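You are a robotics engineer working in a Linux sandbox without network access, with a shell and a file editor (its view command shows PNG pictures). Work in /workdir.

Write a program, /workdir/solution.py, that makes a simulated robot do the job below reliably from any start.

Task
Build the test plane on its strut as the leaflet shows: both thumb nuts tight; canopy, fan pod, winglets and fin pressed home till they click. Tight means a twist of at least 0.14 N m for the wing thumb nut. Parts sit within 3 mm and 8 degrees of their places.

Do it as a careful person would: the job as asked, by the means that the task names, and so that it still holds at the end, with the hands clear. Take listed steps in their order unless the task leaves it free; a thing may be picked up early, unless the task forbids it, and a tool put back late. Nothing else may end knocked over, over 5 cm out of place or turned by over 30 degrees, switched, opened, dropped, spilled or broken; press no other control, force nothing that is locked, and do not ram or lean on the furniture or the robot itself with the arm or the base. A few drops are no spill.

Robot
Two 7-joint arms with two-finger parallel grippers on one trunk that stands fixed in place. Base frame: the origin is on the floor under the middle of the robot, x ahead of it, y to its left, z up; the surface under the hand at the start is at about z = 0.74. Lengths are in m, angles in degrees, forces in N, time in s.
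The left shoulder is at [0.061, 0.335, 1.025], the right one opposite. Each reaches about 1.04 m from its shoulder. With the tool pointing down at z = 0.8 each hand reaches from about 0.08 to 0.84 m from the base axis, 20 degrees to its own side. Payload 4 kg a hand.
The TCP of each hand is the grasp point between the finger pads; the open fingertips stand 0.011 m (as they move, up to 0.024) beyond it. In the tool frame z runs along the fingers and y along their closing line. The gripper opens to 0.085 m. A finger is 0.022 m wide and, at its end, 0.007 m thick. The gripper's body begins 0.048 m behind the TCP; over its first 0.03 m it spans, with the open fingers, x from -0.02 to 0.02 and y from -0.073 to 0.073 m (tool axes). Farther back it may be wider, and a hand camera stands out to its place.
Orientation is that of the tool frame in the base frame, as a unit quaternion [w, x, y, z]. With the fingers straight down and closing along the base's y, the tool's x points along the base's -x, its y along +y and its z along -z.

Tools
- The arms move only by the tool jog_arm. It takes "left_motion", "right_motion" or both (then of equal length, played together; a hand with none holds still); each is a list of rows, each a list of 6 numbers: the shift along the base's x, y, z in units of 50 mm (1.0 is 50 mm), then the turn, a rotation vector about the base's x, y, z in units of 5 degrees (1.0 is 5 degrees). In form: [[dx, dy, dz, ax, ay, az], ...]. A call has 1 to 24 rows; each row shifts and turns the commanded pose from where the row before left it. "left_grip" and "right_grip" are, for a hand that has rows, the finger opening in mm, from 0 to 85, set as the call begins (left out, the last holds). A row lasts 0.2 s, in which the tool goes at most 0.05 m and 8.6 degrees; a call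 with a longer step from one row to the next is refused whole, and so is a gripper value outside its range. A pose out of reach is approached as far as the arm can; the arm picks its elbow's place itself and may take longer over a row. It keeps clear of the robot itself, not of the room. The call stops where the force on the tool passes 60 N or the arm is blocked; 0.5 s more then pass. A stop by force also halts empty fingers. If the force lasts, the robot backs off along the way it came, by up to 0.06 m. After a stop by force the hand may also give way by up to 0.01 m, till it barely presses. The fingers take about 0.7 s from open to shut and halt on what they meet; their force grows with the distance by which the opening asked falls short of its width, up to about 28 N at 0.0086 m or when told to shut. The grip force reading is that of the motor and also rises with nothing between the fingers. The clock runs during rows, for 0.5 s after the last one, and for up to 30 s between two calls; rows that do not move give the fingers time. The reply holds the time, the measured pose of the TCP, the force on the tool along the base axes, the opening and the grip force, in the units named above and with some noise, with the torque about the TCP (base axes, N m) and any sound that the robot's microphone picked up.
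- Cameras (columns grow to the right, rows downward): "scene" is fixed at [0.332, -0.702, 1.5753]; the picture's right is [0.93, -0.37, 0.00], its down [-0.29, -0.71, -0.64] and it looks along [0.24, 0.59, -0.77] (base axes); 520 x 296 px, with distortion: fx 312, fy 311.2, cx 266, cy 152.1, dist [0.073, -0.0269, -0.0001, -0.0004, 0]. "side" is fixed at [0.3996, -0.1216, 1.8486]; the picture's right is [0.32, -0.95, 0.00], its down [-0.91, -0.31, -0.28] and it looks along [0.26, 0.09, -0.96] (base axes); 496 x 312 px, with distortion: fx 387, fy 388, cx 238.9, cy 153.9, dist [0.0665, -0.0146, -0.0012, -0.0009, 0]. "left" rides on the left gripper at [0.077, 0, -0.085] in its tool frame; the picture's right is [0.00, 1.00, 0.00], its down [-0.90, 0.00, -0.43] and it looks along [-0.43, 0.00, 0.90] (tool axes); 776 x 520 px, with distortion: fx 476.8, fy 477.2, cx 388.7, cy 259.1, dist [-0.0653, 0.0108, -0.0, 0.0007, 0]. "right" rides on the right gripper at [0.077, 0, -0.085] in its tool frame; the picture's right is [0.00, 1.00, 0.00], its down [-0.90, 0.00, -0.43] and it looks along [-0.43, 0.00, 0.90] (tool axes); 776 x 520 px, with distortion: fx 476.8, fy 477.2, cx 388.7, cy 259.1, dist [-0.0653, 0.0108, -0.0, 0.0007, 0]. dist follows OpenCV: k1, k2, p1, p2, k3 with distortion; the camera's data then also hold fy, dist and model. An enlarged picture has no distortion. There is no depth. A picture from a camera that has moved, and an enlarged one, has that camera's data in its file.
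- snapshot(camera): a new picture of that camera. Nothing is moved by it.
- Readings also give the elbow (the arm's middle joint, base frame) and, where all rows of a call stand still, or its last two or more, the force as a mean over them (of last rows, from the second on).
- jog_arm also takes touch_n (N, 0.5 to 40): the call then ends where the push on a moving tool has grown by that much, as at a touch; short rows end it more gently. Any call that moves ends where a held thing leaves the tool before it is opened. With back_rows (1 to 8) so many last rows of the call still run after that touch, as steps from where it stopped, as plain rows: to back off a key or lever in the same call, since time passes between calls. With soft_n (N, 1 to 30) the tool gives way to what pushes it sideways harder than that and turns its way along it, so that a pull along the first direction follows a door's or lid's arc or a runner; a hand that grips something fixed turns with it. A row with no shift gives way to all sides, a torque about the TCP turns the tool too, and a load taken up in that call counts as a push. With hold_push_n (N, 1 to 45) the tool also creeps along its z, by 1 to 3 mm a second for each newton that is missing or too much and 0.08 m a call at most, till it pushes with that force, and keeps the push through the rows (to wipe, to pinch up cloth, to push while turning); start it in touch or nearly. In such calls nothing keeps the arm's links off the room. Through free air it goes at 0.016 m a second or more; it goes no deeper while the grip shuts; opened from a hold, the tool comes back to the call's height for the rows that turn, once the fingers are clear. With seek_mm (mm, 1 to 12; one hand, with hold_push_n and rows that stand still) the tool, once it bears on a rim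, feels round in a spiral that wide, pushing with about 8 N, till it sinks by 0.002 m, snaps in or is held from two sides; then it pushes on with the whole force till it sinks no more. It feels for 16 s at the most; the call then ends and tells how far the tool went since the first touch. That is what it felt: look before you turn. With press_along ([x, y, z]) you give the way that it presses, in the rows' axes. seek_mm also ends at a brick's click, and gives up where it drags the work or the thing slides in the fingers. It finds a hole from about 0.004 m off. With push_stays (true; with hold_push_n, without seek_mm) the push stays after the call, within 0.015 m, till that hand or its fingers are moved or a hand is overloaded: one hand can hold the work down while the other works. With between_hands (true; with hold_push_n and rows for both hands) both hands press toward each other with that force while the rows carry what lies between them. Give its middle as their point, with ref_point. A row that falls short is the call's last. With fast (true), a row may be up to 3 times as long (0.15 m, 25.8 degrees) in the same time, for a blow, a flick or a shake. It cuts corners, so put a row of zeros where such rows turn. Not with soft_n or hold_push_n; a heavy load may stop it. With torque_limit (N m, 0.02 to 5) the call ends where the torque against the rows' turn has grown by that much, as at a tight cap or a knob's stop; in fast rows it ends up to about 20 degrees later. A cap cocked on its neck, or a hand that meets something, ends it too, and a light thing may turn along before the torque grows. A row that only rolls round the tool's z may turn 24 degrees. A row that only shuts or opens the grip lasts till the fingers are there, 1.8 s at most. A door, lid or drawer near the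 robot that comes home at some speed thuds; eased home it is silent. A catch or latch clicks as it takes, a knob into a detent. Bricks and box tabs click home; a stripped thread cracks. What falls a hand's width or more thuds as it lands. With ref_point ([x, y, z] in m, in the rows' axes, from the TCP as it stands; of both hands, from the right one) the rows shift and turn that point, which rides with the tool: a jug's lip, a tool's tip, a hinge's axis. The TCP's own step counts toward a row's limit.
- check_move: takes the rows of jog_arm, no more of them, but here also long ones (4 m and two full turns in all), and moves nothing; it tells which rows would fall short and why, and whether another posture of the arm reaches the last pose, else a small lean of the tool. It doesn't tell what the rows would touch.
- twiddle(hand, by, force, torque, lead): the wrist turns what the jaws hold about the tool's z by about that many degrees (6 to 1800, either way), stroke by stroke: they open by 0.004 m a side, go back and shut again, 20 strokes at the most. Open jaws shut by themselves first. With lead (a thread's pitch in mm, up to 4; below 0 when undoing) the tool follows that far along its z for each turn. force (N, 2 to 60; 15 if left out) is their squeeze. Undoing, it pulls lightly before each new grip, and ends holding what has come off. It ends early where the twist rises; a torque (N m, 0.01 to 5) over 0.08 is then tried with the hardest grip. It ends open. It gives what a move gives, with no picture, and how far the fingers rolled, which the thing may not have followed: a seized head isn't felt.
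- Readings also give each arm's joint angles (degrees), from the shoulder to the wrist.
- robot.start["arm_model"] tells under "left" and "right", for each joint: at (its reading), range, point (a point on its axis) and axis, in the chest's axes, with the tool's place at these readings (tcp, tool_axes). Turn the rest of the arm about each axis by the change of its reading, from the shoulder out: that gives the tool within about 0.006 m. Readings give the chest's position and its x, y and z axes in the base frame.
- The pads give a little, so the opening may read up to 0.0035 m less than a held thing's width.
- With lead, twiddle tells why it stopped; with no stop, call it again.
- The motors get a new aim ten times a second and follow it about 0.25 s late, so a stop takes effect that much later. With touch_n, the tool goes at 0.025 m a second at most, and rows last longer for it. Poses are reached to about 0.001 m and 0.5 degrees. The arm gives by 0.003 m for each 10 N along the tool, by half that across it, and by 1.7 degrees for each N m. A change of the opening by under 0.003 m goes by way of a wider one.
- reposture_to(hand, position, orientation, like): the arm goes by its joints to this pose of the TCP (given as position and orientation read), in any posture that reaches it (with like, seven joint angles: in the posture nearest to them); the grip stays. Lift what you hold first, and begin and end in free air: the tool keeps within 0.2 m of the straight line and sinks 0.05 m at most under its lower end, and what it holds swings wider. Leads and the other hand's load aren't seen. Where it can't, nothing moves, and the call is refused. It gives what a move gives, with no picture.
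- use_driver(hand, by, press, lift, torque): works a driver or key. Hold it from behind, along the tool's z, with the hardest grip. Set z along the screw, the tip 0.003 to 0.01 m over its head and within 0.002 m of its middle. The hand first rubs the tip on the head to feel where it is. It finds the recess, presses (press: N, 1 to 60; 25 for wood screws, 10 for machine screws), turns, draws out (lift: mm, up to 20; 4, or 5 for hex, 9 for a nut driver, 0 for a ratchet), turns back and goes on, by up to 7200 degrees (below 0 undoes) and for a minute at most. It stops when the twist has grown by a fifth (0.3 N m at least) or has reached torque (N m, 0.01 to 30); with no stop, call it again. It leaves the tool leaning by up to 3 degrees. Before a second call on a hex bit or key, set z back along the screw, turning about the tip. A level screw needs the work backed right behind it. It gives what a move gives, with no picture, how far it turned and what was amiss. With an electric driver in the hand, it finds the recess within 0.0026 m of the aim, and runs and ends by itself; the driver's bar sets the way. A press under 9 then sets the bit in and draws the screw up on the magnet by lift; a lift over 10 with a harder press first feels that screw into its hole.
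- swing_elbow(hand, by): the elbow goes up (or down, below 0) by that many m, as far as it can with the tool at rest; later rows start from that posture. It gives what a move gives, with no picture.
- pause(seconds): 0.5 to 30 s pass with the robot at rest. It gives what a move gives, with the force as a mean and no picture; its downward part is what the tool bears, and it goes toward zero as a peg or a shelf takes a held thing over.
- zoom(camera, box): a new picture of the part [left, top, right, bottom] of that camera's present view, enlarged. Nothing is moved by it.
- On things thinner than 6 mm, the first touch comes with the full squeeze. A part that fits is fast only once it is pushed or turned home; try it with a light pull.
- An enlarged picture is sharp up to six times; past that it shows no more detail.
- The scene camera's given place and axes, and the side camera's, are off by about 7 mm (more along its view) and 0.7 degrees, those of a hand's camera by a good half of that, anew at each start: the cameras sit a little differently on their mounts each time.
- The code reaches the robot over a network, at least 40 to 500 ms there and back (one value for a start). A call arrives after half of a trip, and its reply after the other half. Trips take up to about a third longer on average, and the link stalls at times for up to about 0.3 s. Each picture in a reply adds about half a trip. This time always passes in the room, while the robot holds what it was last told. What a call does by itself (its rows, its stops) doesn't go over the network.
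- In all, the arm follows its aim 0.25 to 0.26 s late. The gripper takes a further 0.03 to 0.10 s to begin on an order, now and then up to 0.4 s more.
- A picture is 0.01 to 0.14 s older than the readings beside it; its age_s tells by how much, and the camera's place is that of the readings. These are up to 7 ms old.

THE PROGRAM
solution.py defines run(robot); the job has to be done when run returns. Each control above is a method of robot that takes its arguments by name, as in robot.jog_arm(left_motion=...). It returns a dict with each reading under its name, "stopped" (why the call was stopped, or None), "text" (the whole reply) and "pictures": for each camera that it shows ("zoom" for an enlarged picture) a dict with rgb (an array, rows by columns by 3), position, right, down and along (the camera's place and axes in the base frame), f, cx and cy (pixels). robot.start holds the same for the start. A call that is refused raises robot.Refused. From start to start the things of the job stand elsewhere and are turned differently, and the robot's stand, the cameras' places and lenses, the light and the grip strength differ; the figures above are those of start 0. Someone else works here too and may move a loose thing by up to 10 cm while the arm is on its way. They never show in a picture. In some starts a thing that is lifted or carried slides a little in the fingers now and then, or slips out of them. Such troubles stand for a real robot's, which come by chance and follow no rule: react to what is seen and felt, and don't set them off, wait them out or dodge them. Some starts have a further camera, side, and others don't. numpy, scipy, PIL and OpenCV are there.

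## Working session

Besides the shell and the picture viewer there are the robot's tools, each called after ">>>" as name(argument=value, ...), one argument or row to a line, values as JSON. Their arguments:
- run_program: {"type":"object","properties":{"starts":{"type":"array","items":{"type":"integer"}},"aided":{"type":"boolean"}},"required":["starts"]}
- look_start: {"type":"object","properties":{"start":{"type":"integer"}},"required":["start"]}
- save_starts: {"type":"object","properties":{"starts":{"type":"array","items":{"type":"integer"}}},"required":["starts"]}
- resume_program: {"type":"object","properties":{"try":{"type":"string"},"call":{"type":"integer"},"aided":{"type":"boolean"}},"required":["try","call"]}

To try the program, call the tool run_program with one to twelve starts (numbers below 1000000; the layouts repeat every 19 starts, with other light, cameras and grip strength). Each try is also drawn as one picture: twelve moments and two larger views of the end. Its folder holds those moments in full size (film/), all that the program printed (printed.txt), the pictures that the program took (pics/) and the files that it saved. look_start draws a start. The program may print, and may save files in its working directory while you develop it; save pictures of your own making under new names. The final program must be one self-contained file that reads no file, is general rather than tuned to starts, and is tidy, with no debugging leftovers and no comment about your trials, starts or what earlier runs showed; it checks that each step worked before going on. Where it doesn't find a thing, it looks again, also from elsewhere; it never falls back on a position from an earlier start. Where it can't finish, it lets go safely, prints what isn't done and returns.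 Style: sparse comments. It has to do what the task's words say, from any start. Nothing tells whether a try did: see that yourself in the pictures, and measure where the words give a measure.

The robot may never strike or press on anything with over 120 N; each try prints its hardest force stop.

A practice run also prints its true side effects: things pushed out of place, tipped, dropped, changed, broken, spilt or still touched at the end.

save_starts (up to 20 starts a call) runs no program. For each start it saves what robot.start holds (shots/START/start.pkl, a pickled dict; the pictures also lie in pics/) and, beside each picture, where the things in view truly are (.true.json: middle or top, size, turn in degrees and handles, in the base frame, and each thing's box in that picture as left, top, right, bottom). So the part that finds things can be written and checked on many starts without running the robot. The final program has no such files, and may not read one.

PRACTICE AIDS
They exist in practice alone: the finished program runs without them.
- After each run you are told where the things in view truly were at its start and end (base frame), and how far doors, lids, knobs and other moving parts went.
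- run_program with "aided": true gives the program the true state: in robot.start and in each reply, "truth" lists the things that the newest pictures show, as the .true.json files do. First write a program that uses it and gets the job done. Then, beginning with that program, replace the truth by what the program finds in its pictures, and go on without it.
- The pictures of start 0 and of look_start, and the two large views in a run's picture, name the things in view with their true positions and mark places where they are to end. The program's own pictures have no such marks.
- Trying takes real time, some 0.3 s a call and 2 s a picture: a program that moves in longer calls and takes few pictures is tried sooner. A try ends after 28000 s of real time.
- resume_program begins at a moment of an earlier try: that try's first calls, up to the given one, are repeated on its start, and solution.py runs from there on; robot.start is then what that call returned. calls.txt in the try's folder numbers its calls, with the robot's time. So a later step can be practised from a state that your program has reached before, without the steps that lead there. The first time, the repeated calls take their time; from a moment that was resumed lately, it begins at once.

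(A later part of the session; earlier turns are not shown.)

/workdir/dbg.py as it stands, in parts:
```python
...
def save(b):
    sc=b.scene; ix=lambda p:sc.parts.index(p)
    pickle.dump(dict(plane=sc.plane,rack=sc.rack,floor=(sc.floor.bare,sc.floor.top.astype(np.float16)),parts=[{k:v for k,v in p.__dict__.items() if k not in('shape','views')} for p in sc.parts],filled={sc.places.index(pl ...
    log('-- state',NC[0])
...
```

```bash
cd /workdir && python3 - <<'E'
from PIL import Image, ImageDraw
import glob
W=Image.new('RGB',(1800,1600))
for i,s in enumerate(range(170,180)):
    f=sorted(glob.glob(f'runs/054_start{s}/pics/*.png'))[-1]
    im=Image.open(f).convert('RGB'); im.thumbnail((600,400))
    ImageDraw.Draw(im).text((3,3),str(s),fill=(255,255,0))
    W.paste(im,((i%3)*600,(i//3)*400))
W.save('/tmp/m.png')
for s in (174,176):
    fs=sorted(glob.glob(f'runs/054_start{s}/pics/*zoom.png'))
    W=Image.new('RGB',(1800,135*((len(fs)+8)//9)))
    for i,f in enumerate(fs):
        im=Image.open(f).convert('RGB'); im.thumbnail((200,135))
        ImageDraw.Draw(im).text((3,3),f.split('/')[-1][:3],fill=(255,255,0))
        W.paste(im,((i%9)*200,(i//9)*135))
    W.save(f'/tmp/z{s}.png')
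E
```

```text
(no output)
```

View /tmp/m.png

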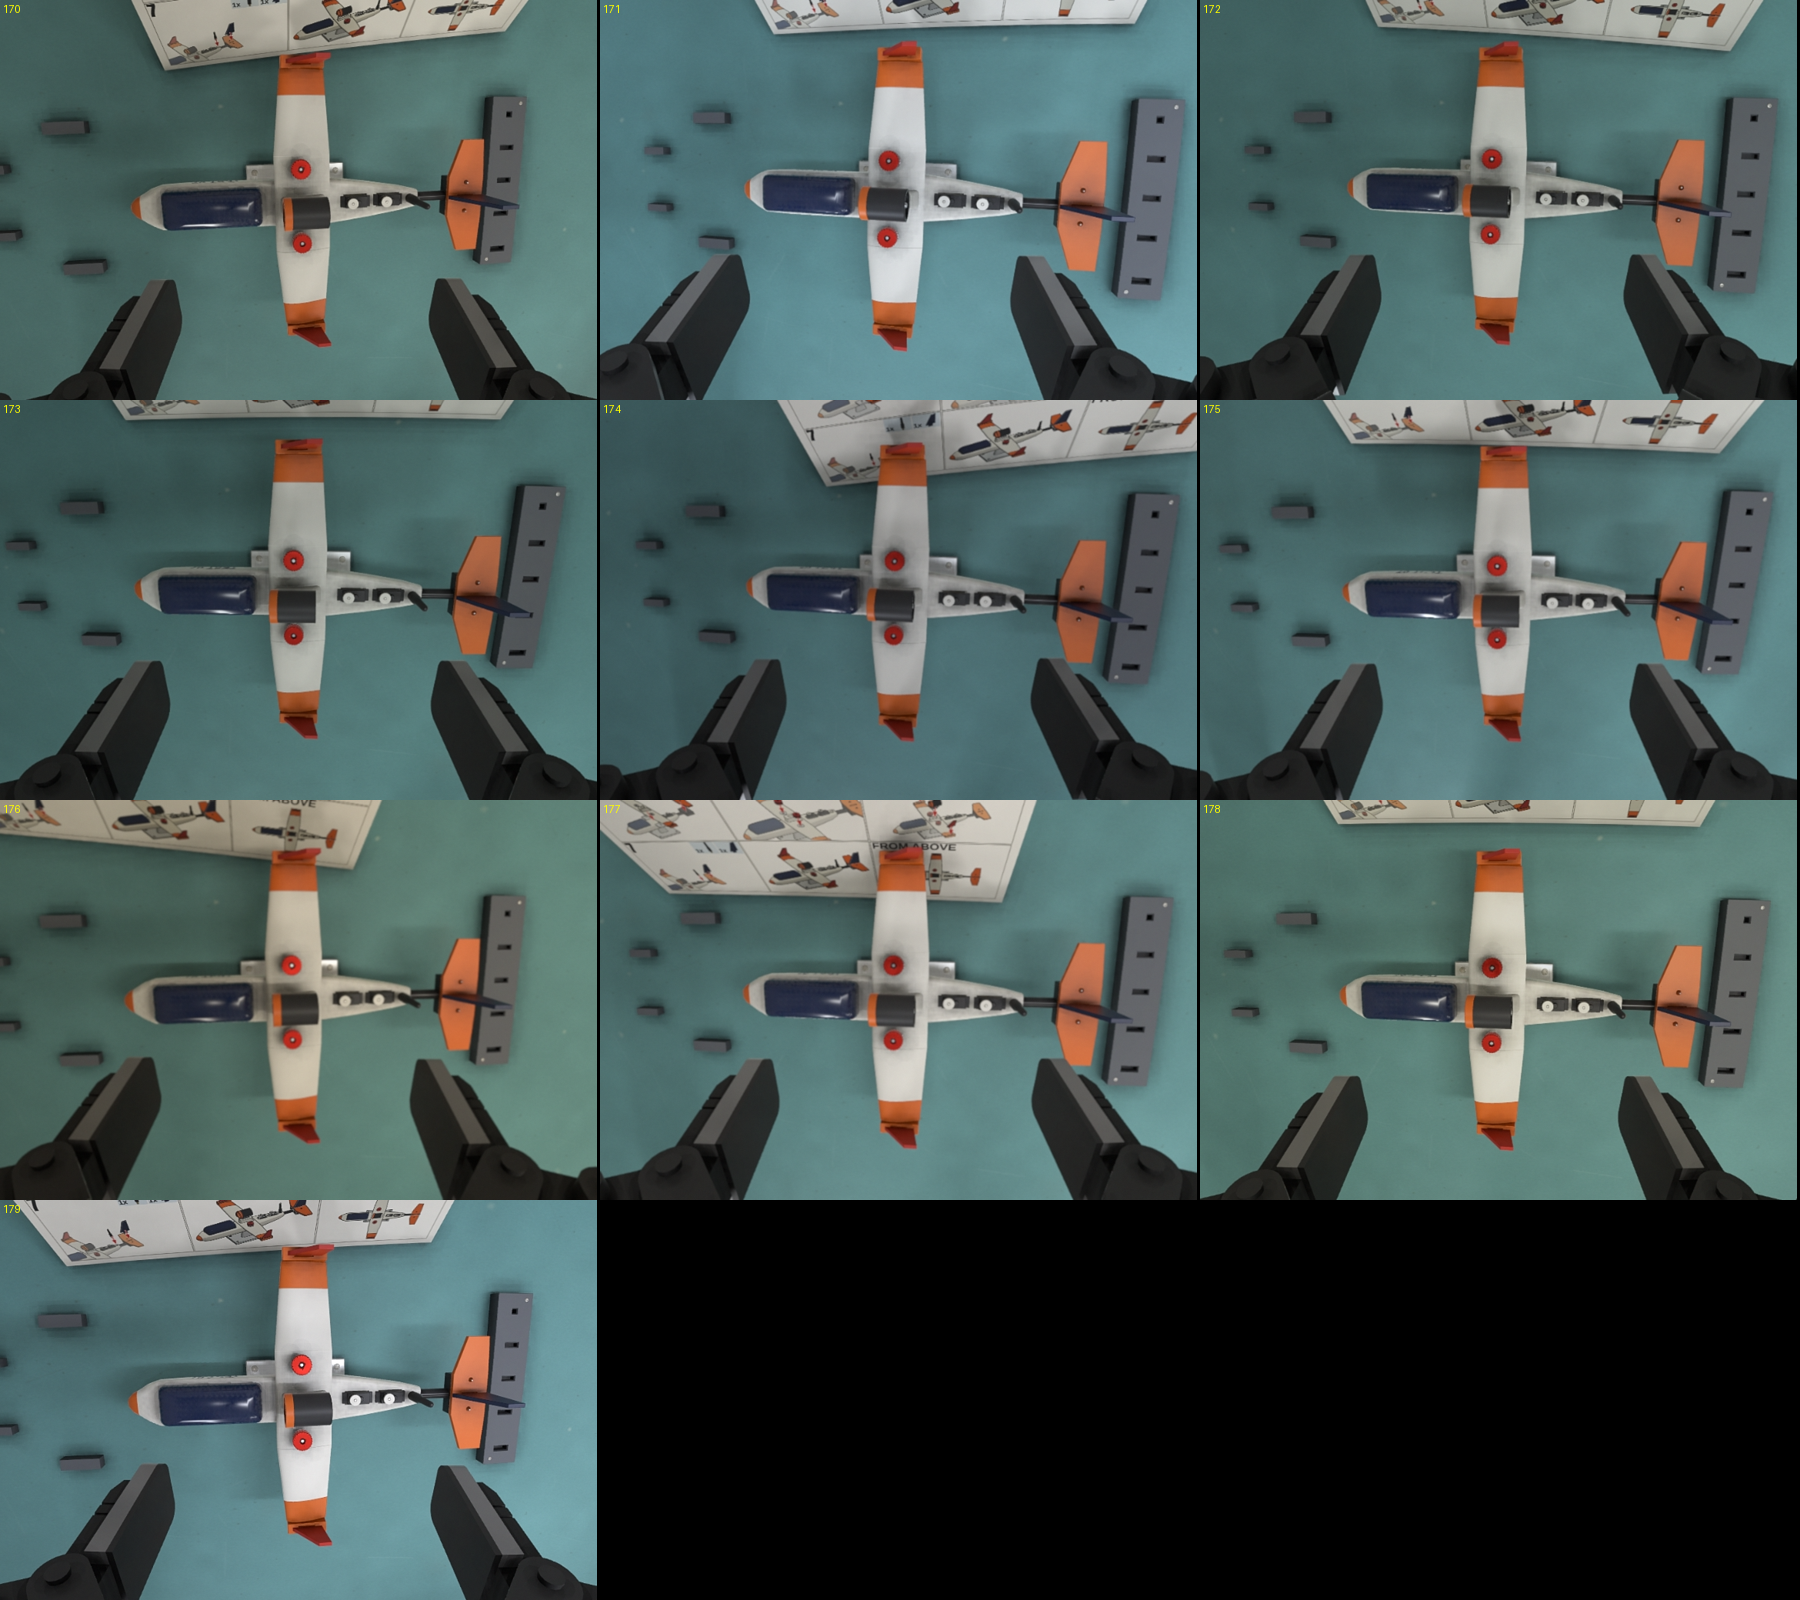

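View /tmp/z174.png

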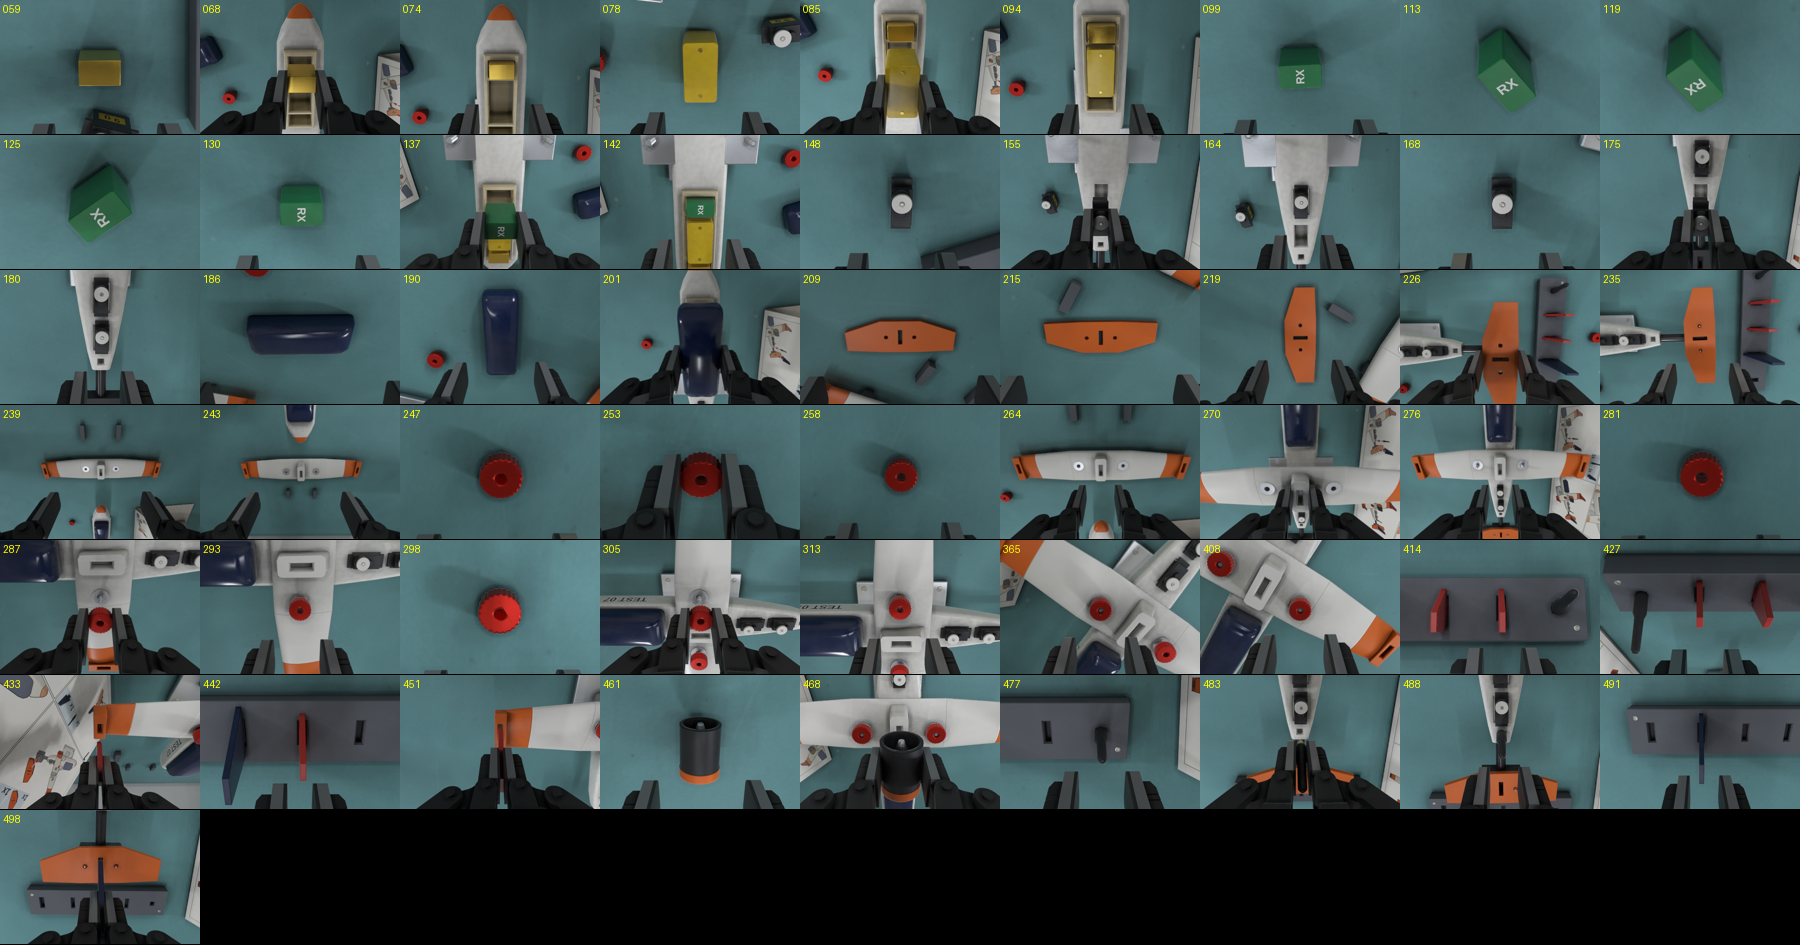

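View /tmp/z176.png

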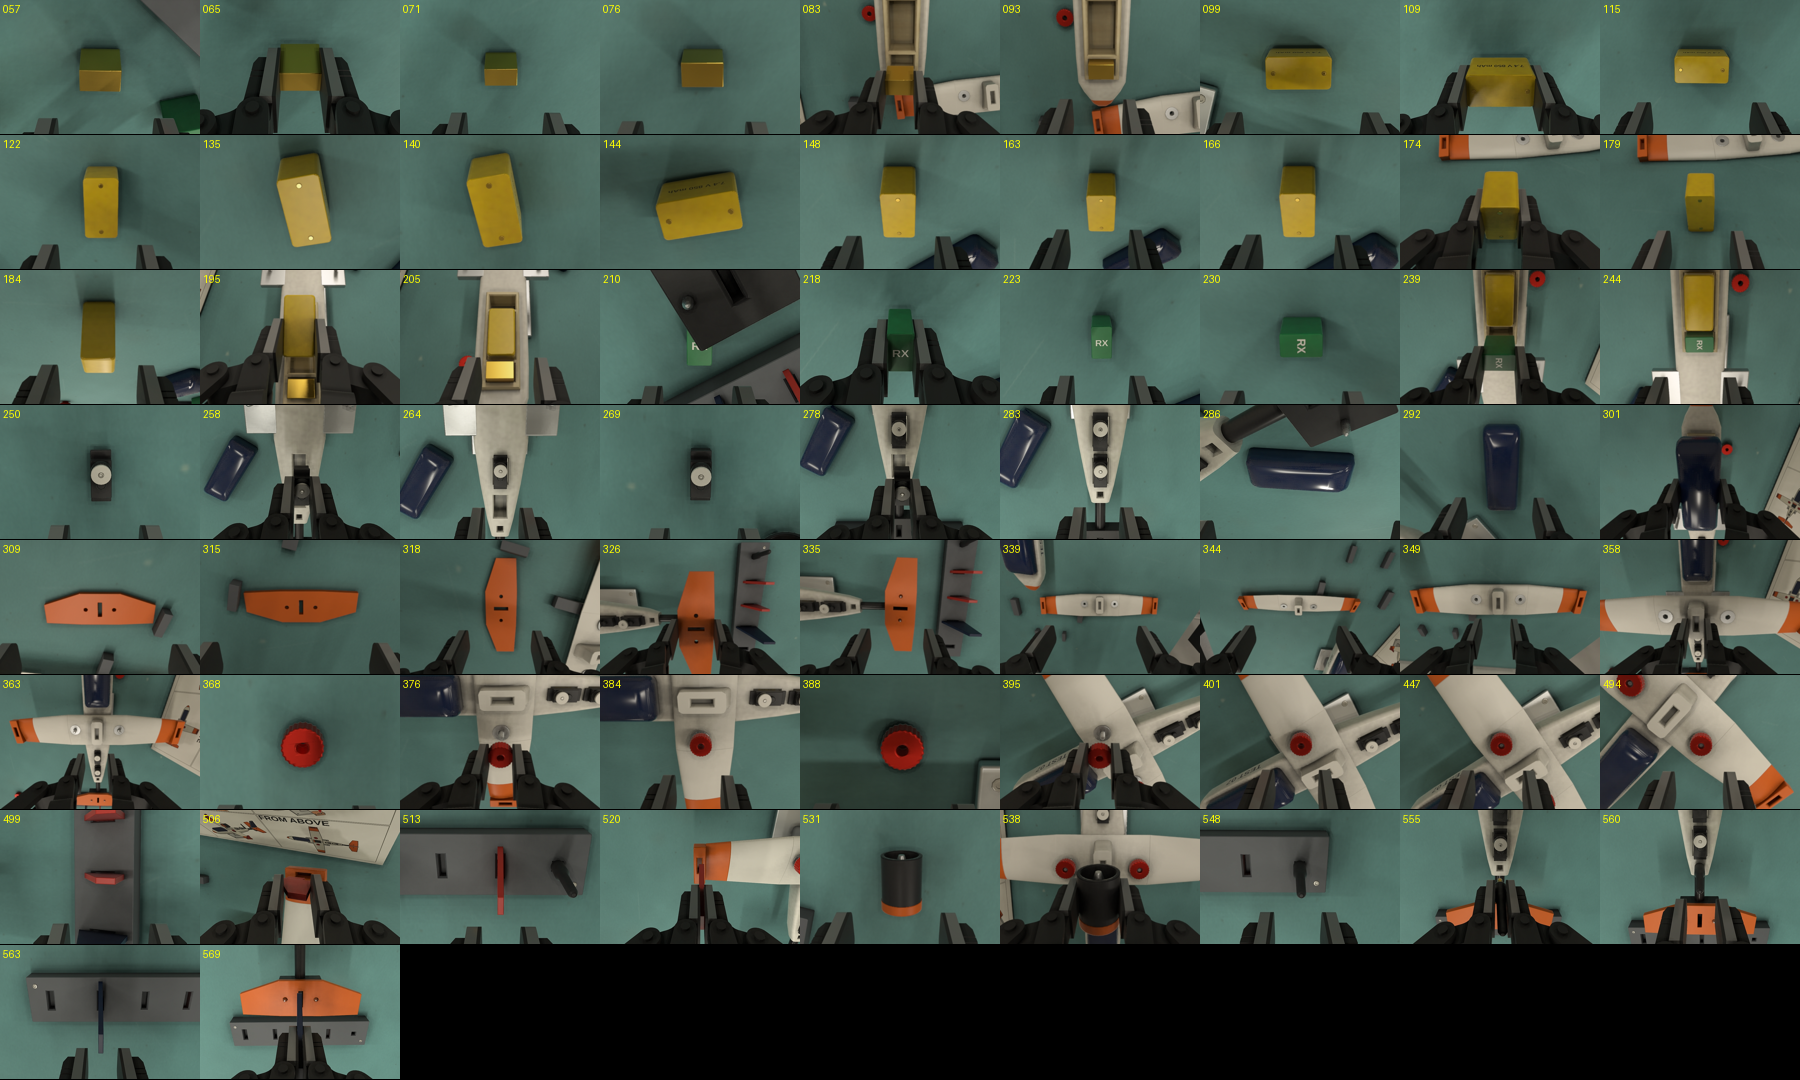

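```bash
cd /workdir && python3 - <<'E'
from PIL import Image, ImageDraw
import glob
for s in (160,167,168,170,171,175,178,179):
    fs=sorted(glob.glob(f'runs/05[34]_start{s}/pics/*zoom.png'))
    W=Image.new('RGB',(1800,120*((len(fs)+9)//10)))
    for i,f in enumerate(fs):
        im=Image.open(f).convert('RGB'); im.thumbnail((180,120))
        ImageDraw.Draw(im).text((3,3),f.split('/')[-1][:3],fill=(255,255,0))
        W.paste(im,((i%10)*180,(i//10)*120))
    W.save(f'/tmp/z{s}.png')
E
```

```text
(no output)
```

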